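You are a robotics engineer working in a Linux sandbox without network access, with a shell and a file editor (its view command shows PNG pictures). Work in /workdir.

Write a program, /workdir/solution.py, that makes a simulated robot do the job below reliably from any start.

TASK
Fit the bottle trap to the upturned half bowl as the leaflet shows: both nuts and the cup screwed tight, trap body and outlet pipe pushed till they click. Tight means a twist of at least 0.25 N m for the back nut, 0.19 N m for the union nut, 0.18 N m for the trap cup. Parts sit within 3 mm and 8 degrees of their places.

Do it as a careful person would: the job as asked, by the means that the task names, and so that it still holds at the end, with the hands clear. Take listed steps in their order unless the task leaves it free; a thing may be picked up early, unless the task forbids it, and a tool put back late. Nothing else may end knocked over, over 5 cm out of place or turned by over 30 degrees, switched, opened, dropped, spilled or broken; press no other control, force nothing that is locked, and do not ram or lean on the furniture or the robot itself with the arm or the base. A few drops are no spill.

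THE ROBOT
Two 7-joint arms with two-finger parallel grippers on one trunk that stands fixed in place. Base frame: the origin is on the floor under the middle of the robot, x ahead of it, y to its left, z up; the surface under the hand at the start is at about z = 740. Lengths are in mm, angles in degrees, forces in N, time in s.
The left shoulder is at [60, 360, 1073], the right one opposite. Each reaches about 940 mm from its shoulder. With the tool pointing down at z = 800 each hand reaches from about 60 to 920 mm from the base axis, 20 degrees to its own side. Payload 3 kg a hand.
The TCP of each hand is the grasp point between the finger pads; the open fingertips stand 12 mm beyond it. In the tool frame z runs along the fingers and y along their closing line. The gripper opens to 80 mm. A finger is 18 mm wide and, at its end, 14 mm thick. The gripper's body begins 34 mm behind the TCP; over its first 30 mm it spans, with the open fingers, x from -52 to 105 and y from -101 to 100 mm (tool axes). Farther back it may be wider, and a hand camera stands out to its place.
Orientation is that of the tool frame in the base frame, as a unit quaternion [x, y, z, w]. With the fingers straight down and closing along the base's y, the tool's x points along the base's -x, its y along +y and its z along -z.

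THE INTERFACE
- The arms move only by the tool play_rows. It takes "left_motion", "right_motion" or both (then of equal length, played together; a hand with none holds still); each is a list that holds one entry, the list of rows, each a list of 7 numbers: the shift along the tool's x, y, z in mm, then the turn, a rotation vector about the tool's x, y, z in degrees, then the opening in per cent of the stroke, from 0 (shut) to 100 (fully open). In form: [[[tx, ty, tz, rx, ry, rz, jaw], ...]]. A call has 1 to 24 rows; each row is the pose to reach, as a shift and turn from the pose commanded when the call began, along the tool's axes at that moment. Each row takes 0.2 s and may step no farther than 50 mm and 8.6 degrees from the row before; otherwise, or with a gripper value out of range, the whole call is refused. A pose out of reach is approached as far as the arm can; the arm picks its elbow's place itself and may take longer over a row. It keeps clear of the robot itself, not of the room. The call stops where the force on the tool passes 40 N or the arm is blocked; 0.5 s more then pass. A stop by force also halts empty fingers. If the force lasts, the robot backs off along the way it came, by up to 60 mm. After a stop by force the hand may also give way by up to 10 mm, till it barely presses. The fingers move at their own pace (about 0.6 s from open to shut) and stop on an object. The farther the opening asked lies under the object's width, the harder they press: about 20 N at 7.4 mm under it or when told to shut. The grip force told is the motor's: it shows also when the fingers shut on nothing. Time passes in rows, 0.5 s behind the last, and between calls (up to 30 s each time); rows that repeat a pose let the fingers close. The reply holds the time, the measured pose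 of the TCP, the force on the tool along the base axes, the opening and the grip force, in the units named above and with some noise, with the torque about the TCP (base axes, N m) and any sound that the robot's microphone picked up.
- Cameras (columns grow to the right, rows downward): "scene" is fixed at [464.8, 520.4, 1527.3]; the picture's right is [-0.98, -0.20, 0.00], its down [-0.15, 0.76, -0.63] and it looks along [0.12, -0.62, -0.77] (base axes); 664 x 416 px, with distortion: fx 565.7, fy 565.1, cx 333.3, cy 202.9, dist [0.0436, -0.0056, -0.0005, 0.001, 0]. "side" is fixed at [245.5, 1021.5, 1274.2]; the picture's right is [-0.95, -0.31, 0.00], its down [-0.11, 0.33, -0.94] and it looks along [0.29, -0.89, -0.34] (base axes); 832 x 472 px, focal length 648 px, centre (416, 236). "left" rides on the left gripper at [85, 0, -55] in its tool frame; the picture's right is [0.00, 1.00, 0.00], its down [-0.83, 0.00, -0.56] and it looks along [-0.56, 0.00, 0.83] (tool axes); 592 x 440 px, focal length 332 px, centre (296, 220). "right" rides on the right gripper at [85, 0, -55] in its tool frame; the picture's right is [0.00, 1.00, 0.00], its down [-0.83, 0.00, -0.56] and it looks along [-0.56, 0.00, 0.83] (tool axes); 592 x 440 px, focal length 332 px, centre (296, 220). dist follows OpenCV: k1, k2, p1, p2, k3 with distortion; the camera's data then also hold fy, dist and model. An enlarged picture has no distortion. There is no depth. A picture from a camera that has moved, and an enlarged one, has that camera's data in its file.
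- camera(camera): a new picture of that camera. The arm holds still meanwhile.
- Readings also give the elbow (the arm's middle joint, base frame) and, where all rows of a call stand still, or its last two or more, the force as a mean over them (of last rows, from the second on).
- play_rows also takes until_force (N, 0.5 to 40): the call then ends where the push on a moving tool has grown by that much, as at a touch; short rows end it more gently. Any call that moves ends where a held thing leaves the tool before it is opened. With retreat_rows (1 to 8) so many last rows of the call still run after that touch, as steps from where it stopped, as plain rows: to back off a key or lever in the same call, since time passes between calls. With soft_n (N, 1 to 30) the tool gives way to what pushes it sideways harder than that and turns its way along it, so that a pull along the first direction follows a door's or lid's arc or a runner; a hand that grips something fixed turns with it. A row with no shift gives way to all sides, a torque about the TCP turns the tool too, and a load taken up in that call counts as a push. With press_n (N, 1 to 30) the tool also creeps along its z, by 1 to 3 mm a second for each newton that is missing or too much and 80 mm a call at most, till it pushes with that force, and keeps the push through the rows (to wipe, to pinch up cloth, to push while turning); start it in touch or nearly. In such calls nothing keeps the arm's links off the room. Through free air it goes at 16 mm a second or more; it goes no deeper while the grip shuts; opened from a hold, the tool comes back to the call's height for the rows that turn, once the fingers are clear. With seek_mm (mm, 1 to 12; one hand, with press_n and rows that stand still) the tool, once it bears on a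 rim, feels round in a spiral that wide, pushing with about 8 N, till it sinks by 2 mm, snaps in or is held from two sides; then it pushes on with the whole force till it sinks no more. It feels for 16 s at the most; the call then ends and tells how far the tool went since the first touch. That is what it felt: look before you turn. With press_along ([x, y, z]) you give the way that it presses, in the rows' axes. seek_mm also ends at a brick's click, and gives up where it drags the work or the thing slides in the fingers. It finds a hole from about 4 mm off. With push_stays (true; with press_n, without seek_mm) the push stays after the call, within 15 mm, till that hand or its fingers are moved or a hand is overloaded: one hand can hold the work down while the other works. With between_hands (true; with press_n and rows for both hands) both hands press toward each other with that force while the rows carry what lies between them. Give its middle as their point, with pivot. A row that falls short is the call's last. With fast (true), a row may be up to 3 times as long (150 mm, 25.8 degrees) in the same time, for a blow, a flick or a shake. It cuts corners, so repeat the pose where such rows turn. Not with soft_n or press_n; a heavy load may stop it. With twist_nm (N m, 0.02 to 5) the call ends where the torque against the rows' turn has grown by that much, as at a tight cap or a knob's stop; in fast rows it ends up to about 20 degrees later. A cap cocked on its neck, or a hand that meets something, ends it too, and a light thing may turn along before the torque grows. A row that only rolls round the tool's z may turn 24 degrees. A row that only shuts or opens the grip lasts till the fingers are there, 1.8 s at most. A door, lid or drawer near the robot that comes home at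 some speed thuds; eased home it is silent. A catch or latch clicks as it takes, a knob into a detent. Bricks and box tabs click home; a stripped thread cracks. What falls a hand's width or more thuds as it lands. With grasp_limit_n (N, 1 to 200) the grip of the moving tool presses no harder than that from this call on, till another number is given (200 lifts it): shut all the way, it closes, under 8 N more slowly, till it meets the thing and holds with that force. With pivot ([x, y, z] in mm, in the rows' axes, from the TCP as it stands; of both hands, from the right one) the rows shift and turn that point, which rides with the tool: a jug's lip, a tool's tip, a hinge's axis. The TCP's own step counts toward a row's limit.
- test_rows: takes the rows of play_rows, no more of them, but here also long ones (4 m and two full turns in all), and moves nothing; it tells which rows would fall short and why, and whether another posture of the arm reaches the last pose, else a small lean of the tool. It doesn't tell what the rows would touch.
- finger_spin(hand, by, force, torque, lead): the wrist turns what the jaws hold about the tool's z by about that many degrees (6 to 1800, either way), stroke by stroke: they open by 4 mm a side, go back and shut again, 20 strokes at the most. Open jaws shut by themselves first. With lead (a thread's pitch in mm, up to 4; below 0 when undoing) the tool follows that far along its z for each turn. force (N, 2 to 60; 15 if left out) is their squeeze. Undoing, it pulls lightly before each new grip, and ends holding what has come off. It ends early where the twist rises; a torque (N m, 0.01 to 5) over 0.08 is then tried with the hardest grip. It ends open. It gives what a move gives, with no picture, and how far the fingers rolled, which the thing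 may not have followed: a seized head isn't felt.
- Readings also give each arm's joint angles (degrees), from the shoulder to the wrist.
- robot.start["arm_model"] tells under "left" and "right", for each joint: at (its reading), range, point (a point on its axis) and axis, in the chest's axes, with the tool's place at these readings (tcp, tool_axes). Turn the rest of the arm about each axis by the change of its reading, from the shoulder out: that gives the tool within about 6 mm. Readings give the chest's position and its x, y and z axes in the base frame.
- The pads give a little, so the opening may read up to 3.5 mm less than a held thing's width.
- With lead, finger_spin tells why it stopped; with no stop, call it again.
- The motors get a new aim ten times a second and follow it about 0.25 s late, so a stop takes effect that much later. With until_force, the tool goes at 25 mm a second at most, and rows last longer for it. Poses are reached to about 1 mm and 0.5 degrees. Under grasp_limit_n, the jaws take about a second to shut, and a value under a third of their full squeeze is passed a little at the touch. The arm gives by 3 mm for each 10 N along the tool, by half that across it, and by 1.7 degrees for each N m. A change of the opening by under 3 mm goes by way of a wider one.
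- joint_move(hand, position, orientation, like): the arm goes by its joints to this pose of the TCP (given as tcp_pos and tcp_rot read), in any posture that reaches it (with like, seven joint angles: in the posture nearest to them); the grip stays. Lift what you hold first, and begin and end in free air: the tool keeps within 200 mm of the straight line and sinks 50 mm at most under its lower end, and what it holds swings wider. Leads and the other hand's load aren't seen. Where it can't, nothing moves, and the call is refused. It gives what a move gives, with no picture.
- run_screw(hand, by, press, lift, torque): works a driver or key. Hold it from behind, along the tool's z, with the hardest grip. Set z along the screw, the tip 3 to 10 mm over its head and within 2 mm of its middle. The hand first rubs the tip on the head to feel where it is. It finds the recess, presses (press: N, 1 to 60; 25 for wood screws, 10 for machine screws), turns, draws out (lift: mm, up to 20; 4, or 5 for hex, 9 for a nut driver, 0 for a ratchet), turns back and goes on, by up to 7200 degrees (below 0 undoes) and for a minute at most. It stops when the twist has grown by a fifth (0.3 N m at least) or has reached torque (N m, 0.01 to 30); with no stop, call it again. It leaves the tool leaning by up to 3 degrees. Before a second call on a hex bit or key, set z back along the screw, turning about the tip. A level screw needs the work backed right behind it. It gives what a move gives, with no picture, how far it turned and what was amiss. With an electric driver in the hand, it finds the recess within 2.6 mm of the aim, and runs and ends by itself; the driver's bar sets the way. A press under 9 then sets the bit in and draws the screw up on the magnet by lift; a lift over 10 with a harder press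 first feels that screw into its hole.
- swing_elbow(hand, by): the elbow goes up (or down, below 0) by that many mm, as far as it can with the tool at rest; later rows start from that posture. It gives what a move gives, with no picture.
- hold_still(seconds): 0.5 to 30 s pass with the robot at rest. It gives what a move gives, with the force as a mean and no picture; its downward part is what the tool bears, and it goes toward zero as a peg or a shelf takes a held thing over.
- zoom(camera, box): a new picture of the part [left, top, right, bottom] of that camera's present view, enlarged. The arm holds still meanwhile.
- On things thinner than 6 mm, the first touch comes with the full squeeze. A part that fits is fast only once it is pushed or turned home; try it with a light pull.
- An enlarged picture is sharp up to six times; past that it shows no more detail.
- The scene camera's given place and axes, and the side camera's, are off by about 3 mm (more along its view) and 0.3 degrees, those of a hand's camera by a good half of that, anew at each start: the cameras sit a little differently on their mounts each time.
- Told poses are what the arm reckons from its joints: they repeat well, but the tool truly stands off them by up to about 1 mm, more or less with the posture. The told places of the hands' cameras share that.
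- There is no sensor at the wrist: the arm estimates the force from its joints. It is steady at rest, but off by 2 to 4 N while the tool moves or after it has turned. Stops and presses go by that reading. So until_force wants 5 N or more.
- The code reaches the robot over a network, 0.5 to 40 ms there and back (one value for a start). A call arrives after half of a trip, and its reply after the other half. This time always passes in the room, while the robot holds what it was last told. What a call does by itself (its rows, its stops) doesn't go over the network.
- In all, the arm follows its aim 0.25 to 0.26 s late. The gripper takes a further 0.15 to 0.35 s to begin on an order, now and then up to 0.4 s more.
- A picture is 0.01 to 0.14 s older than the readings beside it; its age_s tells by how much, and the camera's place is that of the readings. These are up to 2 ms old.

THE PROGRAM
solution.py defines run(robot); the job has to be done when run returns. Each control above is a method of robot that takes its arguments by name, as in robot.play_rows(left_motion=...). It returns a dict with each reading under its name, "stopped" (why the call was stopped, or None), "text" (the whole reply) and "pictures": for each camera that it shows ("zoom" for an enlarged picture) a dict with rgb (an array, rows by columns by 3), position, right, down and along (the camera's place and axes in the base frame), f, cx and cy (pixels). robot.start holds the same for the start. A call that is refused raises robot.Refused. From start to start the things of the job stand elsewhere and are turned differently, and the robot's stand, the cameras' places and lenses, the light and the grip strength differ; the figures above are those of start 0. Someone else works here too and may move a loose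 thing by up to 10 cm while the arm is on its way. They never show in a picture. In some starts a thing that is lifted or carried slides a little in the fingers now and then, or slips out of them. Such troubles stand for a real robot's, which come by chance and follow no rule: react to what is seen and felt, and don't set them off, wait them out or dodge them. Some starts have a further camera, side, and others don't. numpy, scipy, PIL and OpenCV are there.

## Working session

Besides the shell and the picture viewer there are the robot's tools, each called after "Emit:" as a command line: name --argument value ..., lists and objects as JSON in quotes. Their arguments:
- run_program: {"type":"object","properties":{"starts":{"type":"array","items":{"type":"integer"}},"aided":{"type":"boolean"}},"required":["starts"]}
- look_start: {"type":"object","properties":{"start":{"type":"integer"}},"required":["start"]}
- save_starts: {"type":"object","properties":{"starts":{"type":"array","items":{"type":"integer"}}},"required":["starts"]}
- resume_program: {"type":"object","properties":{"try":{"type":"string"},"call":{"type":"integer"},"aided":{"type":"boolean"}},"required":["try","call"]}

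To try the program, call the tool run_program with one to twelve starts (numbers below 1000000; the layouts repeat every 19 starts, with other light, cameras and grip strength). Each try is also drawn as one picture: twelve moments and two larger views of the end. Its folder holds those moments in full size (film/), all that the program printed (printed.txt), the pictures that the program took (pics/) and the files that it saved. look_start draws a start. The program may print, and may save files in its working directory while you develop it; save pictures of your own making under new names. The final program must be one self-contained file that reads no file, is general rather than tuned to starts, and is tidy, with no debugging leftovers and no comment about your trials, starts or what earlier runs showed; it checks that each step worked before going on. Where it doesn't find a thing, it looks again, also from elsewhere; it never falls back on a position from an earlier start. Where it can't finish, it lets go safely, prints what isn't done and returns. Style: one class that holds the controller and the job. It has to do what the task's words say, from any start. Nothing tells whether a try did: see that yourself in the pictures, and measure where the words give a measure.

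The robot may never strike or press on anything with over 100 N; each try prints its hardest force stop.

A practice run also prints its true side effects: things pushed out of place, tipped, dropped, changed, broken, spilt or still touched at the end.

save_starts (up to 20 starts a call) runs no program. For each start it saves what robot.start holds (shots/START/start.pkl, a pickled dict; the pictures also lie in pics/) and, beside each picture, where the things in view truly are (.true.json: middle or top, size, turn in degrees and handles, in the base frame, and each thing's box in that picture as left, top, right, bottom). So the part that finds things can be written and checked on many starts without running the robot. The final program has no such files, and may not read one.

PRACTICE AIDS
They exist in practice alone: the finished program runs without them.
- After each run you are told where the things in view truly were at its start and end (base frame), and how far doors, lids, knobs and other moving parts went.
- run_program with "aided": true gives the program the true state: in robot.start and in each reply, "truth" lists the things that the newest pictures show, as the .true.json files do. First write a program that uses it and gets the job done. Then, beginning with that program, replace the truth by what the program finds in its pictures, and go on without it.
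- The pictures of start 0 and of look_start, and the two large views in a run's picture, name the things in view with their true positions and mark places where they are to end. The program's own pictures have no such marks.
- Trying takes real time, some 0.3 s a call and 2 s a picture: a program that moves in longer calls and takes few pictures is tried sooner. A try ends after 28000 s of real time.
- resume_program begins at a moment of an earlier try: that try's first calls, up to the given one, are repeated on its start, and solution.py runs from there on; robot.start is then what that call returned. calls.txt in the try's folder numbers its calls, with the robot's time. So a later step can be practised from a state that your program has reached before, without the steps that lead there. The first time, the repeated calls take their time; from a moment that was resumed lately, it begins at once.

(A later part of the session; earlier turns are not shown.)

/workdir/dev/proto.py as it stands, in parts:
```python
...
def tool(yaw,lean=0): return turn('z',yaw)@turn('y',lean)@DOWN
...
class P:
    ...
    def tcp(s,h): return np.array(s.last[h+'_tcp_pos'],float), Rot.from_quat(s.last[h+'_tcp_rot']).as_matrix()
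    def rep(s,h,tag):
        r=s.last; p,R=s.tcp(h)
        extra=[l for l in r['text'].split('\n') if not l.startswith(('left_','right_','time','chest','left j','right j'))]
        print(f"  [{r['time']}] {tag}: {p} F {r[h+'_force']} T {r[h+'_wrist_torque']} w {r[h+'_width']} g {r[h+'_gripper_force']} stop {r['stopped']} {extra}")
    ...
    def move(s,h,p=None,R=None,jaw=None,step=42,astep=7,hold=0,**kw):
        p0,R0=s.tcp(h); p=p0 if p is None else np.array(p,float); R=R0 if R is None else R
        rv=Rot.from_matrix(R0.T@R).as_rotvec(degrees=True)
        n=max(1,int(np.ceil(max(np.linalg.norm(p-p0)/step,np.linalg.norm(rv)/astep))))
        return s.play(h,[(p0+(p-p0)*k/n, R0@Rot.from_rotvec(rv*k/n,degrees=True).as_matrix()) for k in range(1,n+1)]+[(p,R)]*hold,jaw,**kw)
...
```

```bash
cd /workdir; cut -c1-210 runs/024_start0/printed.txt; head -2 runs/024_start0/printed.txt | cut -c1-1500
```

```text
{'stopped': None, 'text': 'every row is in reach', 'every row is in reach': '', 'truth': [{'name': 'upturned half bowl', 'centre': [602.0, -70.0, 793.0], 'size': [174.0, 274.0, 106.0], 'yaw': -96.0, 'tilt': 0, 
{'stopped': None, 'text': 'right hand would fall short: row 1, 2, 3, 4 (row 1: the arm is stretched; short by 260.0 mm and 0.0 degrees; another posture of the arm reaches the last pose)', 'right hand would fall
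  fit1  trap body: [601.67 -70.92 886.01] d [-0.38 -0.72 -0.19] axis [0. 0.] score 0.73
PICK cup seal
  fit2 pre cup seal: [807.27  79.04 749.54] d [-1.03  0.04  0.54] axis [0. 0.] score 1.00
  [665.2] exact 3 err [-0.27  0.16 -0.59]: [807.   79.2 767. ] F [-0.4, 1.1, 0.1] T [-0.32, -0.1, 0.03] w 69.4 g 0.1 stop None []
  [666.2] down: [807.9  79.1 766.3] F [0.2, -0.8, -0.2] T [0.08, 0.19, -0.04] w 69.4 g 0.2 stop stopped in row 2 (left hand): the force on the tool changed by as much as was asked; the commanded pose now lies o
  [668.8] grip: [807.1  79.2 766.6] F [-0.1, -0.7, 0.7] T [0.13, 0.13, -0.1] w 0.0 g 15.9 stop None []
  held [-0.08  0.18 17.06]
  [671.5] lifted: [806.1  79.5 989.8] F [0.4, -0.6, 0.7] T [0.19, 0.22, 0.06] w 0.0 g 15.6 stop None ['left hand out of reach, approached as far as the arm can: row 6 (row 6: the arm is stretched; short by 29.0
  fit3 hand cup seal: [605.73 -66.87 980.09] d [ 3.45  3.53 -0.15] axis [-0.35 -0.28] score 0.10
  [680.3] exact 3 err [ 0.32 -0.47  0.03]: [602.  -71.3 979.8] F [0.5, -1.8, 0.0] T [0.24, 0.37, 0.07] w 0.0 g 16.1 stop None []
  [681.9] on: [601.9 -70.9 970.6] F [0.1, 1.9, 0.5] T [-0.36, -0.05, -0.05] w 0.0 g 15.8 stop None []
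  TRUE cup seal [808.0, 79.0, 751.0] [749.0, 752.0] -98.0 0
  [689.8] grip: [601.6 -70.6 970.6] F [-0.1, 1.5, 1.0] T [-0.41, 0.06, -0.03] w 15.1 g 0.2 stop None []
  TRUE upturned half bowl [601.0, -70.0, 793.0] [740.0, 846.0] -96.0 0
  TRUE cup seal [808.0, 79.0, 751.0] [749.0, 752.0] -98.0 0
  fit4  trap body: [604.94 -66.08 886.98] d [2.89 4.12 0.78] axis [ 0. -0.] score 0.11
  fit5  trap body: [605.8  -74.14 887.44] d [ 3.75 -3.94  1.24] axis [-0. -0.] score 0.05
PICK dip tube
  fit6 pre dip tube: [ 421.26 -308.51  740.02] d [0.26 0.49 0.02] axis [-0. -0.] score 0.97
  [715.0] exact 3 err [ 0.04 -0.29 -0.52]: [ 421.3 -308.8  822.5] F [-1.0, -0.5, 0.3] T [0.05, -0.06, -0.05] w 47.9 g 0.0 stop None []
  [716.5] down: [ 421.1 -308.5  808. ] F [-1.9, 0.9, -0.7] T [-0.15, -0.19, -0.1] w 47.9 g 0.0 stop None []
  [720.3] grip: [ 421.2 -308.5  807.9] F [-1.0, 0.4, -1.2] T [-0.05, 0.05, -0.09] w 35.0 g 20.2 stop None []
  held [-0.09  0.23 67.87]
  [724.1] lifted: [ 420.6 -309.4 1078.1] F [-2.7, -1.0, -2.4] T [0.13, -0.28, -0.11] w 35.0 g 20.4 stop None []
  fit7 hand dip tube: [605.76 -74.3  980.62] d [ 0.08  0.48 -0.51] axis [ 0.27 -0.24] score 0.77
  [735.9] exact 3 err [ 0.11 -0.38 -0.31]: [ 605.9  -74.6 1031.7] F [-1.5, -0.2, 0.0] T [-0.04, -0.01, -0.11] w 35.0 g 19.8 stop None []
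  [740.2] on: [605.9 -73.6 978.6] F [0.3, 0.9, 3.1] T [-0.02, 0.0, 0.2] w 35.0 g 20.2 stop None []
  TRUE dip tube [606.0, -74.0, 944.0] [910.0, 978.0] -129.0 0
  [742.4] push: [606.4 -73.6 978.6] F [-1.0, -0.5, 6.9] T [0.06, -0.02, 0.06] w 35.0 g 20.3 stop None []
  TRUE dip tube [606.0, -74.0, 944.0] [910.0, 979.0] -129.0 0
  [746.1] grip: [606.3 -73.4 978.7] F [1.3, -0.6, -0.7] T [0.2, -0.02, 0.19] w 45.9 g 0.1 stop None []
  TRUE upturned half bowl [601.0, -70.0, 793.0] [740.0, 846.0] -96.0 0
  TRUE dip tube [606.0, -73.0, 944.0] [910.0, 978.0] -129.0 0
  fit8  trap body: [597.58 -66.55 886.91] d [-4.47  3.65  0.71] axis [ 0. -0.] score 0.12
PICK trap cup
  fit9 pre trap cup: [ 523.16 -264.3   740.05] d [ 0.16 -0.3   0.05] axis [ 0. -0.] score 0.84
  [763.1] exact 3 err [0.44 0.1  0.15]: [ 523.6 -264.2  802.2] F [1.5, 1.4, -3.7] T [-0.01, 0.03, -0.04] w 70.0 g 0.1 stop None []
  [765.0] down: [ 522.9 -264.5  779.5] F [-0.9, -1.2, 1.3] T [0.08, 0.05, 0.13] w 70.0 g 0.1 stop None []
  [767.9] grip: [ 523.  -264.6  779.5] F [-1.2, -0.6, 1.5] T [-0.11, -0.08, 0.28] w 56.0 g 20.0 stop None []
  held [-0.35  0.01 39.45]
  [770.8] lifted: [ 523.6 -263.9 1061. ] F [-0.3, -1.5, 2.8] T [-0.01, 0.05, -0.02] w 56.0 g 20.3 stop None []
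  fit10 hand trap cup: [597.55 -66.35 997.7 ] d [-0.2   0.04  0.75] axis [ 0.4  -0.54] score 0.83
  [779.5] exact 3 err [-0.14  0.1  -0.36]: [ 597.4  -66.8 1002.7] F [-1.1, 0.8, 3.6] T [0.0, -0.2, 0.13] w 56.3 g 19.7 stop None []
  [782.4] on: [598.2 -66.6 986.8] F [-1.3, -2.4, -1.3] T [0.13, 0.0, -0.08] w 56.3 g 19.6 stop None []
  TRUE trap body [322.0, 533.0, 1053.0] [1015.0, 1091.0] 30.0 0
  TRUE trap cup [598.0, -68.0, 972.0] [944.0, 1001.0] -9.0 9
  [786.3] first: [598.8 -66.8 975.5] F [-6.4, -3.2, 7.0] T [0.53, -1.38, 0.21] w 56.0 g 19.9 stop None []
  TRUE trap body [322.0, 533.0, 1054.0] [1016.0, 1092.0] 30.0 0
  TRUE trap cup [599.0, -68.0, 962.0] [936.0, 987.0] -161.0 3
twist -0.060000000000000026
[27.3, 17.0, 1.4, 111.1, -0.5, 52.0, -175.3]
  [797.9] stroke 420: [597.3 -67.4 922.9] F [-7.4, -3.0, -1.6] T [0.43, -1.26, 0.17] w 0.0 g 15.5 stop stopped in row 12 (right hand): the torque grew by the amount asked; the commanded pose is now the measured
[53.7, 23.5, -26.7, 112.6, 14.2, 47.2, 69.7]
  TRUE upturned half bowl [601.0, -70.0, 793.0] [740.0, 846.0] -96.0 0
  TRUE trap body [322.0, 533.0, 1054.0] [1016.0, 1092.0] 30.0 1
  TRUE trap cup [633.0, 60.0, 769.0] [734.0, 803.0] 48.0 92
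twist -0.04999999999999999
  [804.1] seg: [596.7 -67.5 923. ] F [-7.9, -3.2, 7.1] T [0.36, -0.8, 0.28] w 0.0 g 14.4 stop None []
  TRUE upturned half bowl [601.0, -69.0, 793.0] [740.0, 846.0] -96.0 0
  TRUE trap body [322.0, 533.0, 1054.0] [1016.0, 1092.0] 30.0 1
  TRUE trap cup [633.0, 60.0, 769.0] [734.0, 803.0] 48.0 92
  [806.6] seg: [598.3 -68.1 922.6] F [-6.9, -7.3, 7.8] T [0.59, -0.88, 0.27] w 0.0 g 14.0 stop None []
  TRUE upturned half bowl [601.0, -69.0, 793.0] [740.0, 846.0] -96.0 0
  TRUE trap body [322.0, 533.0, 1054.0] [1015.0, 1092.0] 30.0 1
  TRUE trap cup [633.0, 60.0, 769.0] [734.0, 803.0] 48.0 92
  [809.1] seg: [599.7 -69.2 922.6] F [-3.9, -9.8, 6.4] T [0.54, -1.08, 0.31] w 0.0 g 14.2 stop None []
  TRUE upturned half bowl [601.0, -69.0, 793.0] [740.0, 846.0] -96.0 0
  TRUE trap body [322.0, 533.0, 1054.0] [1016.0, 1092.0] 30.0 1
  TRUE trap cup [633.0, 60.0, 769.0] [734.0, 803.0] 48.0 92
twist 0.1
  fit11  trap body: [302.01 516.72 886.08] d [ 0.79 -4.28 -0.12] axis [ 0. -0.] score 0.04
PICK outlet pipe
  fit12 pre outlet pipe: [ 426.5  -232.35  739.71] d [ 0.5   0.65 -0.29] axis [ 0. -0.] score 0.92
  [849.1] exact 3 err [-0.3   0.15  0.19]: [ 426.2 -232.2  829.9] F [0.2, -1.8, -1.7] T [0.0, 0.12, 0.08] w 44.2 g 0.0 stop None []
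  [852.4] down: [ 426.2 -232.3  801.5] F [-0.2, 1.2, 0.8] T [-0.11, 0.03, -0.23] w 44.2 g 0.1 stop None []
  [858.1] grip: [ 426.2 -232.3  801.6] F [-0.3, 1.0, -0.3] T [-0.01, -0.08, -0.2] w 31.1 g 19.5 stop None []
  held [-0.3  -0.48 61.89]
  [862.3] lifted: [ 426.4 -232.3 1081.9] F [-0.9, -1.1, 1.4] T [0.18, -0.1, -0.17] w 31.1 g 20.0 stop None []
  fit13 hand outlet pipe: [ 378.47  358.52 1023.2 ] d [-0.05 -0.25  0.39] axis [ 0.83 -3.08] score 0.90
  [879.5] exact 3 err [  27.78 -186.17   60.23]: [ 379.7  358.7 1083.2] F [3.1, -0.5, 0.6] T [-0.07, 0.59, -0.12] w 31.1 g 20.0 stop stopped in row 2 (left hand): the force on the tool passed its limit at 40 N 
  [881.6] on: [ 379.7  360.7 1080.9] F [-1.8, -0.5, 0.9] T [0.17, -0.2, -0.2] w 31.1 g 20.0 stop stopped in row 2 (right hand): the force on the tool changed by as much as was asked (hand on the other arm); the
  TRUE outlet pipe [379.0, 361.0, 1056.0] [1017.0, 1094.0] 12.0 4
  [883.6] push: [ 380.5  356.8 1079.1] F [2.5, -0.5, -0.3] T [0.15, 0.24, -0.15] w 31.1 g 20.0 stop None ['right hand out of reach, approached as far as the arm can: row 2 (row 2: the arm is stretched; short by
  TRUE upturned half bowl [602.0, -69.0, 793.0] [740.0, 846.0] -96.0 0
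  TRUE outlet pipe [380.0, 359.0, 1055.0] [1017.0, 1094.0] 20.0 3
  [885.5] push: [ 379.5  356.  1078. ] F [3.3, -3.6, -2.0] T [0.26, 0.16, -0.07] w 31.1 g 20.1 stop None ['right hand out of reach, approached as far as the arm can: row 1 (row 1: the arm is stretched; short by
  TRUE upturned half bowl [602.0, -69.0, 793.0] [740.0, 846.0] -96.0 0
  TRUE outlet pipe [379.0, 358.0, 1054.0] [1016.0, 1092.0] 24.0 3
  [888.1] push: [ 377.5  355.4 1077. ] F [0.0, -4.8, 0.0] T [0.42, -0.21, -0.05] w 31.1 g 20.0 stop None ['right hand out of reach, approached as far as the arm can: row 1 (row 1: the arm is stretched; short by
  TRUE upturned half bowl [602.0, -69.0, 793.0] [740.0, 846.0] -96.0 0
  TRUE outlet pipe [378.0, 356.0, 1053.0] [1015.0, 1092.0] 27.0 2
  [891.2] push: [ 376.1  353.2 1075.8] F [0.3, -2.1, -3.9] T [0.07, -0.12, 0.13] w 31.1 g 20.2 stop None ['right hand out of reach, approached as far as the arm can: row 3 (row 3: the arm is stretched; short by
  TRUE upturned half bowl [602.0, -69.0, 793.0] [740.0, 846.0] -96.0 0
  TRUE outlet pipe [376.0, 353.0, 1051.0] [1013.0, 1089.0] 34.0 1
  [894.2] push: [ 376.   352.1 1073.8] F [1.9, -1.1, -2.2] T [0.09, 0.09, -0.22] w 31.1 g 19.8 stop None ['stops so far: 1, the hardest at 40 N']
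  TRUE upturned half bowl [602.0, -69.0, 793.0] [740.0, 846.0] -96.0 0
  TRUE outlet pipe [375.0, 352.0, 1049.0] [1012.0, 1087.0] 40.0 1
  [898.2] grip: [ 375.8  351.8 1073.5] F [0.3, -3.5, -0.9] T [0.41, -0.05, -0.11] w 42.3 g 0.1 stop None ['stops so far: 1, the hardest at 40 N']
  TRUE upturned half bowl [602.0, -69.0, 793.0] [740.0, 846.0] -96.0 0
  TRUE trap body [319.0, 543.0, 1054.0] [1014.0, 1095.0] 34.0 3
  TRUE trap cup [633.0, 60.0, 769.0] [734.0, 803.0] 48.0 92
  TRUE outlet pipe [375.0, 353.0, 777.0] [740.0, 815.0] 41.0 0
{'stopped': None, 'text': 'every row is in reach', 'every row is in reach': '', 'truth': [{'name': 'upturned half bowl', 'centre': [602.0, -70.0, 793.0], 'size': [174.0, 274.0, 106.0], 'yaw': -96.0, 'tilt': 0, 'foot_top_z': [740.0, 846.0]}, {'name': 'rubber washer', 'centre': [601.0, -70.0, 812.0], 'size': [60.0, 60.0, 5.0], 'yaw': -97.0, 'tilt': 0, 'foot_top_z': [810.0, 815.0]}, {'name': 'fibre washer', 'centre': [601.0, -70.0, 816.0], 'size': [60.0, 60.0, 3.0], 'yaw': -98.0, 'tilt': 0, 'foot_top_z': [815.0, 818.0]}, {'name': 'flanged seal', 'centre': [602.0, -70.0, 845.0], 'size': [45.0, 45.0, 17.0], 'yaw': -108.0, 'tilt': 0, 'foot_top_z': [837.0, 854.0]}, {'name': 'flanged tailpiece', 'centre': [602.0, -70.0, 879.0], 'size': [45.0, 45.0, 62.0], 'yaw': 7.0, 'tilt': 0, 'foot_top_z': [848.0, 910.0]}, {'name': 'dip tube', 'centre': [421.0, -309.0, 774.0], 'size': [36.0, 36.0, 68.0], 'yaw': -123.0, 'tilt': 0, 'foot_top_z': [740.0, 808.0]}, {'name': 'cup seal', 'centre': [808.0, 79.0, 751.0], 'size': [57.0, 57.0, 3.0], 'yaw': -98.0, 'tilt': 0, 'foot_top_z': [749.0, 752.0]}, {'name': 'back nut', 'centre': [602.0, -70.0, 825.0], 'size': [60.0, 60.0, 14.0], 'yaw': -115.0, 'tilt': 0, 'foot_top_z': [818.0, 832.0]}, {'name': 'union nut', 'centre': [602.0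, -70.0, 845.0], 'size': [56.0, 56.0, 21.0], 'yaw': -97.0, 'tilt': 0, 'foot_top_z': [834.0, 855.0]}, {'name': 'trap body', 'centre': [599.0, -94.0, 924.0], 'size': [105.0, 57.0, 75.0], 'yaw': -96.0, 'tilt': 0, 'foot_top_z': [887.0, 962
{'stopped': None, 'text': 'right hand would fall short: row 1, 2, 3, 4 (row 1: the arm is stretched; short by 260.0 mm and 0.0 degrees; another posture of the arm reaches the last pose)', 'right hand would fall short': 'row 1, 2, 3, 4 (row 1: the arm is stretched; short by 260.0 mm and 0.0 degrees; another posture of the arm reaches the last pose)', 'truth': [{'name': 'upturned half bowl', 'centre': [602.0, -70.0, 793.0], 'size': [174.0, 274.0, 106.0], 'yaw': -96.0, 'tilt': 0, 'foot_top_z': [740.0, 846.0]}, {'name': 'rubber washer', 'centre': [601.0, -70.0, 812.0], 'size': [60.0, 60.0, 5.0], 'yaw': -97.0, 'tilt': 0, 'foot_top_z': [810.0, 815.0]}, {'name': 'fibre washer', 'centre': [601.0, -70.0, 816.0], 'size': [60.0, 60.0, 3.0], 'yaw': -98.0, 'tilt': 0, 'foot_top_z': [815.0, 818.0]}, {'name': 'flanged seal', 'centre': [602.0, -70.0, 845.0], 'size': [45.0, 45.0, 17.0], 'yaw': -108.0, 'tilt': 0, 'foot_top_z': [837.0, 854.0]}, {'name': 'flanged tailpiece', 'centre': [602.0, -70.0, 879.0], 'size': [45.0, 45.0, 62.0], 'yaw': 7.0, 'tilt': 0, 'foot_top_z': [848.0, 910.0]}, {'name': 'dip tube', 'centre': [421.0, -309.0, 774.0], 'size': [36.0, 36.0, 68.0], 'yaw': -123.0, 'tilt': 0, 'foot_top_z': [740.0, 808.0]}, {'name': 'cup seal', 'centre': [808.0, 79.0, 751.0], 'size': [57.0, 57.0, 3.0], 'yaw': -98.0, 'tilt': 0, 'foot_top_z': [749.0, 752.0]}, {'name': 'back nut', 'centre': [602.0, -70.0, 825.0], 'size': [60.0, 60.0, 14.0], 'yaw': -115.0, 'tilt': 0, 'foot_top_z': [818.0, 832.0]}, {
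```

```bash
cd /workdir; cat > dev/run11.py <<'EOF'
def run(robot):
    s=P(robot); out=[]
    def go(h,p,yaw,lean,hold=0):
        s.move(h,p,tool(yaw,lean),hold=hold)
    go('right',[330,-520,1100],0,0)
    for h,ys,park in (('left',(30,220),[330,520,1100]),('right',(-370,-160),None)):
        spots=[(470,ys[0]),(580,ys[0]),(690,ys[0]),(690,ys[1]),(580,ys[1]),(470,ys[1])]
        for x,y in spots:
            go(h,[x,y,1000],0,15,2); s.rep(h,'view')
            pic=robot.camera(camera=h)['pictures'][h]
            out.append(dict(hand=h,pic=pic,tcp=s.tcp(h),width=s.last[h+'_width']))
        if park: go(h,park,0,0)
    pickle.dump(out,open('survey.pkl','wb'))
EOF
cat dev/vis.py dev/proto.py dev/run11.py > solution.py; python - <<'EOF'
import pickle,numpy as np
np.set_printoptions(suppress=True,precision=1)
s=pickle.load(open('/workdir/shots/0/start.pkl','rb'))
m=s['arm_model']['right']
for k in m: print(k,np.array(m[k]).tolist())
print(s.keys()); print({k:v for k,v in s['pictures']['left'].items() if k!='rgb'})
EOF
```

```text
at [5.62, 5.93, 0.78, 113.98, -0.1, 60.08, 6.41]
range [[-164.0, 164.0], [-99.0, 99.0], [-164.0, 164.0], [6.0, 174.0], [-164.0, 164.0], [-33.0, 179.0], [-209.0, 119.0]]
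point [[60.0, -360.0, 0.0], [60.0, -360.0, 0.0], [92.5, -356.8, 314.3], [174.0, -347.7, 305.8], [545.7, -305.9, 185.9], [545.7, -305.9, 185.9], [633.2, -296.0, 78.9]]
axis [[0.0, 0.0, 1.0], [-0.0979, 0.9952, 0.0], [0.1027, 0.0101, 0.9947], [-0.1113, 0.9938, 0.0014], [0.8614, 0.0972, -0.4985], [-0.1122, 0.9937, -0.0001], [0.0003, -0.0001, -1.0]]
slides [False, False, False, False, False, False, False]
tcp [633.2, -296.0, -21.1]
tool_axes [[-1.0, -0.0004, -0.0003], [-0.0004, 1.0, -0.0001], [0.0003, -0.0001, -1.0]]
dict_keys(['stopped', 'text', 'time', 'left_tcp_pos', 'left_tcp_rot', 'left_force', 'left_wrist_torque', 'left_width', 'left_gripper_force', 'left_joint angles', 'left_elbow', 'right_tcp_pos', 'right_tcp_rot', 'right_force', 'right_wrist_torque', 'right_width', 'right_gripper_force', 'right_joint angles', 'right_elbow', 'chest position', 'chest axes', 'pictures', 'arm_model'])
{'position': array([ 485.1,  148.8, 1155.4]), 'right': array([-0.,  1.,  0.]), 'down': array([0.8, 0. , 0.6]), 'along': array([ 0.6,  0. , -0.8]), 'f': 332.3, 'cx': 296.0, 'cy': 220.0, 'age_s': 0.035}
```

Emit:
run_program --starts '[19,20,21,22,23,24,25,26,27,28,29,30]' --aided true

```text
start 19: the program ran to its end; ended at 26 s after 26 calls; force stops 0; side effects: none; picture: runs/025_start19/film.png
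truly, at the start (base frame, mm): upturned half bowl middle [602.0, -73.0, 793.0], turned -88.0 degrees; rubber washer middle [631.0, 103.0, 751.0], turned -98.0 degrees; fibre washer middle [720.0, 91.0, 750.0], turned -98.0 degrees; flanged seal middle [521.0, 73.0, 748.0], turned -90.0 degrees; flanged tailpiece middle [801.0, -96.0, 771.0], turned 15.0 degrees; dip tube middle [421.0, -309.0, 774.0], turned -123.0 degrees; cup seal middle [809.0, 79.0, 751.0], turned -98.0 degrees; back nut middle [530.0, 151.0, 747.0], turned -100.0 degrees; union nut middle [806.0, -232.0, 751.0], turned -10.0 degrees; trap body middle [616.0, -279.0, 777.0], turned -85.0 degrees; trap cup middle [523.0, -264.0, 764.0], turned -5.0 degrees; outlet pipe middle [426.0, -233.0, 777.0], turned -80.0 degrees; blue filter cartridge middle [595.0, 262.0, 782.0], turned -90.0 degrees; white filter cartridge middle [685.0, 262.0, 782.0], turned -90.0 degrees; black filter cartridge middle [775.0, 262.0, 782.0], turned -90.0 degrees; washer rest middle [720.0, 91.0, 744.0], turned -98.0 degrees
truly, at the end (base frame, mm): upturned half bowl middle [602.0, -73.0, 793.0], turned -88.0 degrees; rubber washer middle [631.0, 103.0, 751.0], turned -98.0 degrees; fibre washer middle [720.0, 91.0, 750.0], turned -98.0 degrees; flanged seal middle [521.0, 73.0, 748.0], turned -90.0 degrees; flanged tailpiece middle [801.0, -96.0, 771.0], turned 15.0 degrees; dip tube middle [421.0, -309.0, 774.0], turned -123.0 degrees; cup seal middle [809.0, 79.0, 751.0], turned -98.0 degrees; back nut middle [530.0, 151.0, 747.0], turned -100.0 degrees; union nut middle [806.0, -232.0, 751.0], turned -10.0 degrees; trap body middle [616.0, -279.0, 777.0], turned -85.0 degrees; trap cup middle [523.0, -264.0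, 764.0], turned -5.0 degrees; outlet pipe middle [426.0, -233.0, 777.0], turned -80.0 degrees; fine filter middle [457.0, -405.0, 769.0], turned -90.0 degrees; sump seal middle [555.0, -405.0, 751.0], turned -90.0 degrees; seal rest middle [555.0, -405.0, 744.0], turned -90.0 degrees; pressure gauge middle [570.0, 495.0, 763.0], turned -90.0 degrees
  [4.3] view: [ 469.6   29.6 1000.5] F [1.1, -2.1, -1.9] T [0.38, 0.28, -0.07] w 80.2 g 0.0 stop None []
  [5.9] view: [580.   30.8 999.3] F [0.4, 1.1, -1.2] T [0.09, 0.09, 0.17] w 80.2 g 0.1 stop None []
  [7.5] view: [ 690.5   29.6 1000.1] F [-0.1, -1.4, -0.2] T [0.16, -0.02, 0.17] w 80.2 g 0.0 stop None []
  [9.5] view: [ 689.   220.1 1001.1] F [-1.5, 0.1, 2.4] T [0.3, -0.27, 0.14] w 80.2 g 0.1 stop None []
  [11.0] view: [ 580.   220.5 1000.1] F [-0.8, -0.7, 0.5] T [0.19, -0.21, 0.13] w 80.2 g 0.0 stop None []
  [12.6] view: [470.5 220.2 999.7] F [0.3, -1.6, -0.8] T [0.18, 0.07, 0.09] w 80.2 g 0.2 stop None []
  [17.3] view: [ 469.2 -369.5  999.7] F [-1.0, -1.2, -1.5] T [0.33, -0.07, 0.03] w 80.2 g 0.1 stop None []
  [18.9] view: [ 580.  -370.8  999.6] F [1.3, -0.5, -1.7] T [0.26, 0.16, 0.09] w 80.2 g 0.1 stop None []
  [20.4] view: [ 690.4 -370.3  999.6] F [-0.4, 0.0, -1.6] T [0.13, 0.06, 0.07] w 80.2 g 0.0 stop None []
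  [22.6] view: [ 690.7 -159.4 1001.6] F [0.5, -0.4, -1.5] T [0.19, 0.1, -0.06] w 80.2 g 0.0 stop None []
  [24.2] view: [ 579.7 -160.5  999.2] F [0.4, 0.3, -2.0] T [0.13, 0.12, 0.11] w 80.2 g 0.1 stop None []
  [25.8] view: [ 470.4 -159.9 1000.2] F [-0.2, 0.3, -1.5] T [0.17, 0.13, 0.02] w 80.2 g 0.0 stop None []

start 20: the program ran to its end; ended at 26 s after 26 calls; force stops 0; side effects: none; picture: runs/025_start20/film.png
truly, at the start (base frame, mm): upturned half bowl middle [640.0, 61.0, 793.0], turned -80.0 degrees; rubber washer middle [541.0, 255.0, 751.0], turned -92.0 degrees; fibre washer middle [631.0, 251.0, 750.0], turned -92.0 degrees; flanged seal middle [464.0, 250.0, 748.0], turned 71.0 degrees; flanged tailpiece middle [781.0, -104.0, 771.0], turned -83.0 degrees; dip tube middle [650.0, -119.0, 774.0], turned 122.0 degrees; cup seal middle [721.0, 247.0, 751.0], turned -92.0 degrees; back nut middle [424.0, 151.0, 747.0], turned 4.0 degrees; union nut middle [784.0, -187.0, 751.0], turned -35.0 degrees; trap body middle [621.0, -200.0, 777.0], turned 179.0 degrees; trap cup middle [472.0, -219.0, 764.0], turned -70.0 degrees; outlet pipe middle [433.0, -11.0, 777.0], turned 15.0 degrees; blue filter cartridge middle [595.0, 362.0, 782.0], turned -90.0 degrees; outlet elbow middle [570.0, 443.0, 763.0], turned -90.0 degrees; white filter cartridge middle [685.0, 362.0, 782.0], turned -90.0 degrees; bridge link middle [570.0, 516.0, 763.0], turned -90.0 degrees
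truly, at the end (base frame, mm): upturned half bowl middle [640.0, 61.0, 793.0], turned -80.0 degrees; rubber washer middle [541.0, 255.0, 751.0], turned -92.0 degrees; fibre washer middle [631.0, 251.0, 750.0], turned -92.0 degrees; flanged seal middle [464.0, 250.0, 748.0], turned 71.0 degrees; flanged tailpiece middle [781.0, -104.0, 771.0], turned -83.0 degrees; dip tube middle [650.0, -119.0, 774.0], turned 122.0 degrees; cup seal middle [721.0, 247.0, 751.0], turned -92.0 degrees; back nut middle [424.0, 151.0, 747.0], turned 4.0 degrees; union nut middle [784.0, -187.0, 751.0], turned -35.0 degrees; trap body middle [621.0, -200.0, 777.0], turned 179.0 degrees; trap cup middle [472.0, -219.0, 764.0], turned -70.0 degrees; outlet pipe middle [433.0, -11.0, 777.0], turned 15.0 degrees; fine filter middle [457.0, -305.0, 769.0], turned -90.0 degrees; sump seal middle [555.0, -305.0, 751.0], turned -90.0 degrees; seal rest middle [555.0, -305.0, 744.0], turned -90.0 degrees; blue nozzle middle [537.0, -415.0, 747.0], turned -90.0 degrees
  [5.3] view: [469.2  30.2 999.9] F [0.8, -0.8, 0.6] T [0.22, 0.13, -0.12] w 80.1 g 0.0 stop None []
  [6.8] view: [580.1  30.5 999.5] F [1.7, 0.2, -0.4] T [-0.23, 0.19, 0.11] w 80.1 g 0.0 stop None []
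  [8.4] view: [ 690.3   30.  1001.1] F [-0.1, -0.8, -1.1] T [0.16, 0.14, -0.08] w 80.1 g 0.0 stop None []
  [10.3] view: [690.1 220.2 999.4] F [1.4, -1.4, -0.4] T [0.2, 0.22, -0.06] w 80.1 g 0.1 stop None []
  [11.8] view: [ 579.4  220.4 1000.5] F [1.7, -0.8, -0.2] T [0.17, -0.01, -0.16] w 80.1 g 0.0 stop None []
  [13.4] view: [ 470.6  220.  1000.1] F [1.0, -0.7, -0.1] T [0.24, 0.29, 0.08] w 80.1 g 0.1 stop None []
  [17.8] view: [ 469.9 -370.1  999.6] F [0.4, -0.8, 0.6] T [0.14, -0.1, -0.16] w 80.1 g 0.1 stop None []
  [19.3] view: [ 580.4 -369.5  999.8] F [-0.9, 0.0, 0.4] T [0.06, -0.12, -0.08] w 80.1 g 0.0 stop None []
  [20.8] view: [ 689.4 -370.   999.9] F [1.4, 0.0, 0.4] T [0.23, 0.0, -0.19] w 80.1 g 0.0 stop None []
  [22.9] view: [ 690.5 -160.2 1000.4] F [-1.1, 0.7, 0.0] T [0.01, -0.03, -0.04] w 80.1 g 0.0 stop None []
  [24.5] view: [ 579.7 -159.7  999.8] F [1.6, 0.9, 1.0] T [0.11, 0.14, -0.11] w 80.1 g 0.0 stop None []
  [26.0] view: [ 470.  -159.5  999.8] F [1.4, -1.4, 0.3] T [0.22, 0.01, -0.1] w 80.1 g 0.0 stop None []

start 21: the program ran to its end; ended at 25 s after 26 calls; force stops 0; side effects: none; picture: runs/025_start21/film.png
truly, at the start (base frame, mm): upturned half bowl middle [660.0, -15.0, 793.0], turned -90.0 degrees; rubber washer middle [580.0, 205.0, 751.0], turned -92.0 degrees; fibre washer middle [670.0, 202.0, 750.0], turned -92.0 degrees; flanged seal middle [470.0, -46.0, 748.0], turned 144.0 degrees; flanged tailpiece middle [467.0, -216.0, 771.0], turned -106.0 degrees; dip tube middle [513.0, -282.0, 774.0], turned 82.0 degrees; cup seal middle [760.0, 199.0, 751.0], turned -92.0 degrees; back nut middle [486.0, 175.0, 747.0], turned 30.0 degrees; union nut middle [796.0, -222.0, 751.0], turned 109.0 degrees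; trap body middle [619.0, -153.0, 777.0], turned -5.0 degrees; trap cup middle [604.0, -262.0, 764.0], turned -105.0 degrees; outlet pipe middle [755.0, 125.0, 777.0], turned 111.0 degrees; fine filter middle [507.0, -355.0, 769.0], turned -90.0 degrees; sump seal middle [605.0, -355.0, 751.0], turned -90.0 degrees; seal rest middle [605.0, -355.0, 744.0], turned -90.0 degrees; blue filter cartridge middle [645.0, 312.0, 782.0], turned -90.0 degrees
truly, at the end (base frame, mm): upturned half bowl middle [660.0, -15.0, 793.0], turned -90.0 degrees; rubber washer middle [580.0, 205.0, 751.0], turned -92.0 degrees; fibre washer middle [670.0, 202.0, 750.0], turned -92.0 degrees; flanged seal middle [470.0, -46.0, 748.0], turned 144.0 degrees; flanged tailpiece middle [467.0, -216.0, 771.0], turned -106.0 degrees; dip tube middle [513.0, -282.0, 774.0], turned 82.0 degrees; cup seal middle [760.0, 199.0, 751.0], turned -92.0 degrees; back nut middle [486.0, 175.0, 747.0], turned 30.0 degrees; union nut middle [796.0, -222.0, 751.0], turned 109.0 degrees; trap body middle [619.0, -153.0, 777.0], turned -5.0 degrees; trap cup middle [604.0, -262.0, 764.0], turned -105.0 degrees; outlet pipe middle [755.0, 125.0, 777.0], turned 111.0 degrees; fine filter middle [507.0, -355.0, 769.0], turned -90.0 degrees; sump seal middle [605.0, -355.0, 751.0], turned -90.0 degrees; seal rest middle [605.0, -355.0, 744.0], turned -90.0 degrees; blue nozzle middle [587.0, -465.0, 747.0], turned -90.0 degrees
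  [4.3] view: [ 469.3   30.3 1000.2] F [-0.9, -1.5, -0.9] T [0.1, -0.1, -0.12] w 79.9 g 0.1 stop None []
  [5.9] view: [580.7  30.2 998.6] F [-1.6, -1.7, 0.1] T [0.09, -0.19, -0.08] w 79.9 g 0.0 stop None []
  [7.4] view: [ 690.3   30.4 1000.6] F [-3.8, -2.6, -0.7] T [0.16, -0.24, -0.16] w 79.9 g 0.0 stop None []
  [9.4] view: [690.  219.9 998.6] F [-1.9, -1.7, -1.4] T [0.12, -0.27, -0.06] w 79.9 g 0.2 stop None []
  [10.9] view: [ 580.   220.5 1000.1] F [0.0, -3.0, 0.3] T [0.29, -0.08, -0.08] w 79.9 g 0.0 stop None []
  [12.5] view: [470.2 219.3 999.7] F [1.9, 0.6, 0.1] T [-0.07, 0.2, -0.1] w 79.9 g 0.1 stop None []
  [17.1] view: [ 470.  -369.9 1000.4] F [1.1, -3.1, 2.2] T [0.14, -0.04, -0.04] w 79.9 g 0.1 stop None []
  [18.6] view: [ 580.5 -370.3  999.6] F [0.4, -0.9, 0.3] T [0.01, 0.02, -0.04] w 79.9 g 0.2 stop None []
  [20.2] view: [ 689.2 -369.5  999. ] F [0.2, -1.7, 0.2] T [0.11, 0.04, -0.09] w 79.9 g 0.2 stop None []
  [22.1] view: [ 690.4 -160.3 1000.9] F [-0.7, -0.2, 0.7] T [-0.1, -0.01, 0.09] w 79.9 g 0.1 stop None []
  [23.7] view: [ 579.5 -160.7  999.4] F [-1.0, -0.8, 0.2] T [-0.01, -0.11, 0.01] w 79.9 g 0.0 stop None []
  [25.2] view: [ 470.3 -160.4 1000. ] F [1.9, -1.1, 2.0] T [0.03, 0.17, -0.02] w 79.9 g 0.1 stop None []

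start 22: the program ran to its end; ended at 26 s after 26 calls; force stops 0; side effects: none; picture: runs/025_start22/film.png
truly, at the start (base frame, mm): upturned half bowl middle [610.0, -15.0, 793.0], turned -90.0 degrees; rubber washer middle [609.0, 144.0, 751.0], turned -92.0 degrees; fibre washer middle [699.0, 141.0, 750.0], turned -92.0 degrees; flanged seal middle [407.0, -20.0, 748.0], turned 151.0 degrees; flanged tailpiece middle [803.0, 3.0, 771.0], turned -108.0 degrees; dip tube middle [525.0, -257.0, 774.0], turned 74.0 degrees; cup seal middle [789.0, 139.0, 751.0], turned -92.0 degrees; back nut middle [463.0, 146.0, 747.0], turned 165.0 degrees; union nut middle [775.0, -199.0, 751.0], turned -101.0 degrees; trap body middle [650.0, -195.0, 777.0], turned -100.0 degrees; trap cup middle [545.0, -162.0, 764.0], turned 29.0 degrees; outlet pipe middle [406.0, -248.0, 777.0], turned -96.0 degrees; blue filter cartridge middle [595.0, 312.0, 782.0], turned -90.0 degrees; white filter cartridge middle [685.0, 312.0, 782.0], turned -90.0 degrees; outlet elbow middle [570.0, 392.0, 763.0], turned -90.0 degrees; end stopper middle [655.0, 380.0, 754.0], turned -90.0 degrees
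truly, at the end (base frame, mm): upturned half bowl middle [610.0, -15.0, 793.0], turned -90.0 degrees; rubber washer middle [609.0, 144.0, 751.0], turned -92.0 degrees; fibre washer middle [699.0, 141.0, 750.0], turned -92.0 degrees; flanged seal middle [407.0, -20.0, 748.0], turned 151.0 degrees; flanged tailpiece middle [803.0, 3.0, 771.0], turned -108.0 degrees; dip tube middle [525.0, -257.0, 774.0], turned 74.0 degrees; cup seal middle [789.0, 139.0, 751.0], turned -92.0 degrees; back nut middle [463.0, 146.0, 747.0], turned 165.0 degrees; union nut middle [775.0, -199.0, 751.0], turned -101.0 degrees; trap body middle [650.0, -195.0, 777.0], turned -100.0 degrees; trap cup middle [545.0, -162.0, 764.0], turned 29.0 degrees; outlet pipe middle [406.0, -248.0, 777.0], turned -96.0 degrees; fine filter middle [457.0, -355.0, 769.0], turned -90.0 degrees; sump seal middle [555.0, -355.0, 751.0], turned -90.0 degrees; seal rest middle [555.0, -355.0, 744.0], turned -90.0 degrees; flat screen middle [695.0, -355.0, 750.0], turned -90.0 degrees
  [4.3] view: [ 469.8   29.5 1000.4] F [2.7, 1.0, 2.2] T [-0.32, 0.24, 0.14] w 80.0 g 0.2 stop None []
  [5.8] view: [579.8  30.7 999.6] F [0.4, 0.9, 1.3] T [-0.34, 0.09, 0.04] w 80.0 g 0.0 stop None []
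  [7.3] view: [ 690.3   29.3 1000.7] F [1.5, 0.5, 1.6] T [-0.19, 0.1, 0.1] w 80.0 g 0.0 stop None []
  [9.3] view: [690.2 220.  999.9] F [0.6, 0.6, 0.3] T [-0.26, 0.05, 0.07] w 80.0 g 0.1 stop None []
  [10.8] view: [579.9 220.9 999.2] F [1.1, -0.5, 0.1] T [-0.05, 0.16, 0.08] w 80.0 g 0.0 stop None []
  [12.4] view: [ 470.   220.1 1000.3] F [1.0, -0.4, 1.4] T [-0.09, 0.08, -0.1] w 80.0 g 0.0 stop None []
  [17.6] view: [ 470.3 -370.1 1000.5] F [-0.1, -1.6, 0.0] T [0.09, -0.09, 0.01] w 80.0 g 0.1 stop None []
  [19.1] view: [ 580.4 -370.6  999.7] F [-0.2, -0.3, 0.7] T [0.04, -0.12, 0.03] w 80.0 g 0.1 stop None []
  [20.6] view: [ 689.9 -369.5 1000.1] F [-0.3, -0.9, -0.4] T [0.06, -0.04, 0.01] w 80.0 g 0.1 stop None []
  [22.6] view: [ 689.7 -159.9 1000.2] F [0.7, -0.2, -1.0] T [0.04, 0.12, 0.05] w 80.0 g 0.1 stop None []
  [24.1] view: [ 579.8 -160.6  999.2] F [0.1, -0.8, 0.8] T [0.05, -0.05, 0.04] w 80.0 g 0.0 stop None []
  [25.6] view: [ 470.5 -160.3  999.8] F [1.0, -0.7, 1.2] T [0.07, 0.05, 0.09] w 80.0 g 0.0 stop None []

start 23: the program ran to its end; ended at 25 s after 26 calls; force stops 0; side effects: none; picture: runs/025_start23/film.png
truly, at the start (base frame, mm): upturned half bowl middle [621.0, -41.0, 793.0], turned -85.0 degrees; rubber washer middle [601.0, 135.0, 751.0], turned -91.0 degrees; fibre washer middle [691.0, 134.0, 750.0], turned -91.0 degrees; flanged seal middle [419.0, 23.0, 748.0], turned 109.0 degrees; flanged tailpiece middle [750.0, -177.0, 771.0], turned 0.0 degrees; dip tube middle [581.0, -215.0, 774.0], turned 106.0 degrees; cup seal middle [781.0, 132.0, 751.0], turned -91.0 degrees; back nut middle [484.0, 138.0, 747.0], turned 37.0 degrees; union nut middle [683.0, -289.0, 751.0], turned 140.0 degrees; trap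 body middle [449.0, -220.0, 777.0], turned 86.0 degrees; trap cup middle [565.0, -309.0, 764.0], turned -20.0 degrees; outlet pipe middle [435.0, -320.0, 777.0], turned 155.0 degrees; blue filter cartridge middle [595.0, 262.0, 782.0], turned -90.0 degrees; white filter cartridge middle [685.0, 262.0, 782.0], turned -90.0 degrees; outlet elbow middle [570.0, 342.0, 763.0], turned -90.0 degrees; end stopper middle [655.0, 330.0, 754.0], turned -90.0 degrees
truly, at the end (base frame, mm): upturned half bowl middle [621.0, -41.0, 793.0], turned -85.0 degrees; rubber washer middle [601.0, 135.0, 751.0], turned -91.0 degrees; fibre washer middle [691.0, 134.0, 750.0], turned -91.0 degrees; flanged seal middle [419.0, 23.0, 748.0], turned 109.0 degrees; flanged tailpiece middle [750.0, -177.0, 771.0], turned 0.0 degrees; dip tube middle [581.0, -215.0, 774.0], turned 106.0 degrees; cup seal middle [781.0, 132.0, 751.0], turned -91.0 degrees; back nut middle [484.0, 138.0, 747.0], turned 37.0 degrees; union nut middle [683.0, -289.0, 751.0], turned 140.0 degrees; trap body middle [449.0, -220.0, 777.0], turned 86.0 degrees; trap cup middle [565.0, -309.0, 764.0], turned -20.0 degrees; outlet pipe middle [435.0, -320.0, 777.0], turned 155.0 degrees; fine filter middle [457.0, -405.0, 769.0], turned -90.0 degrees; sump seal middle [555.0, -405.0, 751.0], turned -90.0 degrees; seal rest middle [555.0, -405.0, 744.0], turned -90.0 degrees; pressure gauge middle [570.0, 495.0, 763.0], turned -90.0 degrees
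  [4.3] view: [ 470.1   29.9 1000.2] F [-1.0, 1.6, 1.3] T [0.21, -0.3, 0.05] w 80.0 g 0.1 stop None []
  [5.8] view: [ 580.    30.3 1000.3] F [-0.2, 2.0, 1.6] T [0.05, -0.12, 0.07] w 80.0 g 0.0 stop None []
  [7.4] view: [690.2  29.9 999.9] F [0.0, 1.2, 1.4] T [0.06, -0.11, 0.12] w 80.0 g 0.1 stop None []
  [9.3] view: [689.5 219.5 999.7] F [0.2, 1.6, 1.3] T [0.11, 0.08, -0.3] w 80.0 g 0.1 stop None []
  [10.9] view: [580.1 220.2 999.9] F [-0.3, 1.2, 1.9] T [0.12, -0.13, -0.07] w 80.0 g 0.0 stop None []
  [12.4] view: [469.8 220.4 999.2] F [0.5, 0.8, 0.7] T [0.02, -0.01, 0.02] w 80.0 g 0.1 stop None []
  [16.9] view: [ 470.8 -370.1 1000.7] F [0.6, 1.3, 0.6] T [-0.3, 0.02, -0.03] w 80.0 g 0.1 stop None []
  [18.4] view: [ 579.4 -370.   999.3] F [0.9, 0.3, 0.9] T [-0.11, 0.01, -0.01] w 80.0 g 0.0 stop None []
  [19.9] view: [ 690.5 -370.6  999.9] F [2.0, -0.5, 0.8] T [-0.17, 0.22, -0.1] w 80.0 g 0.1 stop None []
  [22.1] view: [ 689.9 -159.8 1000.6] F [2.1, 0.2, 0.5] T [0.03, 0.24, -0.04] w 80.0 g 0.1 stop None []
  [23.6] view: [ 579.4 -160.8  999.4] F [0.5, -0.8, 0.9] T [-0.08, 0.06, -0.12] w 80.0 g 0.1 stop None []
  [25.2] view: [ 470.4 -159.7 1000.3] F [0.5, 0.7, 1.4] T [-0.13, 0.08, 0.01] w 80.0 g 0.1 stop None []

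start 24: the program ran to its end; ended at 26 s after 26 calls; force stops 0; side effects: none; picture: runs/025_start24/film.png
truly, at the start (base frame, mm): upturned half bowl middle [667.0, -83.0, 793.0], turned -89.0 degrees; rubber washer middle [573.0, 146.0, 751.0], turned -92.0 degrees; fibre washer middle [663.0, 143.0, 750.0], turned -92.0 degrees; flanged seal middle [666.0, 56.0, 748.0], turned 17.0 degrees; flanged tailpiece middle [753.0, -220.0, 771.0], turned 77.0 degrees; dip tube middle [462.0, 24.0, 774.0], turned 43.0 degrees; cup seal middle [753.0, 139.0, 751.0], turned -92.0 degrees; back nut middle [470.0, 132.0, 747.0], turned 75.0 degrees; union nut middle [815.0, -318.0, 751.0], turned -1.0 degrees; trap body middle [649.0, -283.0, 777.0], turned -87.0 degrees; trap cup middle [469.0, -117.0, 764.0], turned -173.0 degrees; outlet pipe middle [444.0, -265.0, 777.0], turned -150.0 degrees; blue filter cartridge middle [595.0, 262.0, 782.0], turned -90.0 degrees; white filter cartridge middle [685.0, 262.0, 782.0], turned -90.0 degrees; washer rest middle [663.0, 143.0, 744.0], turned -92.0 degrees; outlet elbow middle [570.0, 343.0, 763.0], turned -90.0 degrees
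truly, at the end (base frame, mm): upturned half bowl middle [667.0, -83.0, 793.0], turned -89.0 degrees; rubber washer middle [573.0, 146.0, 751.0], turned -92.0 degrees; fibre washer middle [663.0, 143.0, 750.0], turned -92.0 degrees; flanged seal middle [666.0, 56.0, 748.0], turned 17.0 degrees; flanged tailpiece middle [753.0, -220.0, 771.0], turned 77.0 degrees; dip tube middle [462.0, 24.0, 774.0], turned 43.0 degrees; cup seal middle [753.0, 139.0, 751.0], turned -92.0 degrees; back nut middle [470.0, 132.0, 747.0], turned 75.0 degrees; union nut middle [815.0, -318.0, 751.0], turned -1.0 degrees; trap body middle [649.0, -283.0, 777.0], turned -87.0 degrees; trap cup middle [469.0, -117.0, 764.0], turned -173.0 degrees; outlet pipe middle [444.0, -265.0, 777.0], turned -150.0 degrees; fine filter middle [457.0, -405.0, 769.0], turned -90.0 degrees; sump seal middle [555.0, -405.0, 751.0], turned -90.0 degrees; seal rest middle [555.0, -405.0, 744.0], turned -90.0 degrees; pressure gauge middle [570.0, 495.0, 763.0], turned -90.0 degrees
  [4.4] view: [470.1  29.8 999.6] F [-0.9, 0.5, -0.2] T [0.07, -0.19, 0.11] w 80.1 g 0.1 stop None []
  [5.9] view: [ 580.3   30.2 1000.8] F [1.0, 2.1, 0.2] T [-0.12, -0.17, -0.2] w 80.1 g 0.1 stop None []
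  [7.4] view: [690.2  30.  999.5] F [-2.9, -1.5, 0.0] T [0.14, -0.42, -0.15] w 80.1 g 0.2 stop None []
  [9.4] view: [ 690.5  220.1 1000.8] F [-1.6, -0.4, 0.3] T [0.27, -0.41, -0.11] w 80.1 g 0.0 stop None []
  [10.9] view: [ 579.8  220.  1000. ] F [-1.5, -0.1, 0.0] T [0.24, -0.23, -0.05] w 80.1 g 0.1 stop None []
  [12.4] view: [ 470.2  219.3 1000. ] F [-0.4, 0.8, 0.1] T [0.21, -0.4, -0.03] w 80.1 g 0.1 stop None []
  [17.6] view: [ 469.9 -368.8 1000.2] F [-0.2, -1.6, 0.0] T [0.04, 0.18, 0.03] w 80.1 g 0.0 stop None []
  [19.1] view: [ 580.4 -371.2  999.6] F [-1.0, -1.7, -1.1] T [0.17, 0.1, 0.1] w 80.1 g 0.1 stop None []
  [20.7] view: [ 689.4 -370.1  999.6] F [-1.7, -0.7, -0.7] T [0.14, -0.02, 0.11] w 80.1 g 0.1 stop None []
  [22.8] view: [ 690.7 -160.4 1000.4] F [-0.5, -1.3, -1.4] T [0.2, -0.06, 0.19] w 80.1 g 0.1 stop None []
  [24.3] view: [ 579.4 -160.8  999.6] F [-0.4, -0.6, -0.7] T [0.1, 0.07, -0.06] w 80.1 g 0.0 stop None []
  [25.9] view: [ 469.9 -160.  1000.5] F [-0.1, -0.9, -1.0] T [0.18, 0.13, -0.11] w 80.1 g 0.0 stop None []

start 25: the program ran to its end; ended at 26 s after 26 calls; force stops 0; side effects: none; picture: runs/025_start25/film.png
truly, at the start (base frame, mm): upturned half bowl middle [681.0, -23.0, 793.0], turned -87.0 degrees; rubber washer middle [634.0, 202.0, 751.0], turned -88.0 degrees; fibre washer middle [724.0, 205.0, 750.0], turned -88.0 degrees; flanged seal middle [499.0, -7.0, 748.0], turned 176.0 degrees; flanged tailpiece middle [781.0, -159.0, 771.0], turned -3.0 degrees; dip tube middle [572.0, 112.0, 774.0], turned -105.0 degrees; cup seal middle [814.0, 208.0, 751.0], turned -88.0 degrees; back nut middle [543.0, 189.0, 747.0], turned -74.0 degrees; union nut middle [866.0, -279.0, 751.0], turned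 -114.0 degrees; trap body middle [676.0, -212.0, 777.0], turned -80.0 degrees; trap cup middle [526.0, -268.0, 764.0], turned -129.0 degrees; outlet pipe middle [492.0, -146.0, 777.0], turned 156.0 degrees; blue filter cartridge middle [645.0, 312.0, 782.0], turned -90.0 degrees; fine filter middle [507.0, -355.0, 769.0], turned -90.0 degrees; white filter cartridge middle [735.0, 312.0, 782.0], turned -90.0 degrees; washer rest middle [724.0, 205.0, 744.0], turned -88.0 degrees
truly, at the end (base frame, mm): upturned half bowl middle [681.0, -23.0, 793.0], turned -87.0 degrees; rubber washer middle [634.0, 202.0, 751.0], turned -88.0 degrees; fibre washer middle [724.0, 205.0, 750.0], turned -88.0 degrees; flanged seal middle [499.0, -7.0, 748.0], turned 176.0 degrees; flanged tailpiece middle [781.0, -159.0, 771.0], turned -3.0 degrees; dip tube middle [572.0, 112.0, 774.0], turned -105.0 degrees; cup seal middle [814.0, 208.0, 751.0], turned -88.0 degrees; back nut middle [543.0, 189.0, 747.0], turned -74.0 degrees; union nut middle [866.0, -279.0, 751.0], turned -114.0 degrees; trap body middle [676.0, -212.0, 777.0], turned -80.0 degrees; trap cup middle [526.0, -268.0, 764.0], turned -129.0 degrees; outlet pipe middle [492.0, -146.0, 777.0], turned 156.0 degrees; fine filter middle [507.0, -355.0, 769.0], turned -90.0 degrees; sump seal middle [605.0, -355.0, 751.0], turned -90.0 degrees; seal rest middle [605.0, -355.0, 744.0], turned -90.0 degrees; blue nozzle middle [587.0, -465.0, 747.0], turned -90.0 degrees
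  [4.5] view: [469.9  30.3 999.7] F [1.6, 0.5, 0.4] T [0.04, -0.24, 0.22] w 80.0 g 0.1 stop None []
  [6.1] view: [ 580.1   30.1 1000.4] F [-0.5, -1.3, -0.3] T [0.14, -0.11, 0.14] w 80.0 g 0.0 stop None []
  [7.7] view: [ 689.9   29.9 1000.1] F [1.3, -0.3, 0.1] T [0.16, -0.41, 0.17] w 80.0 g 0.1 stop None []
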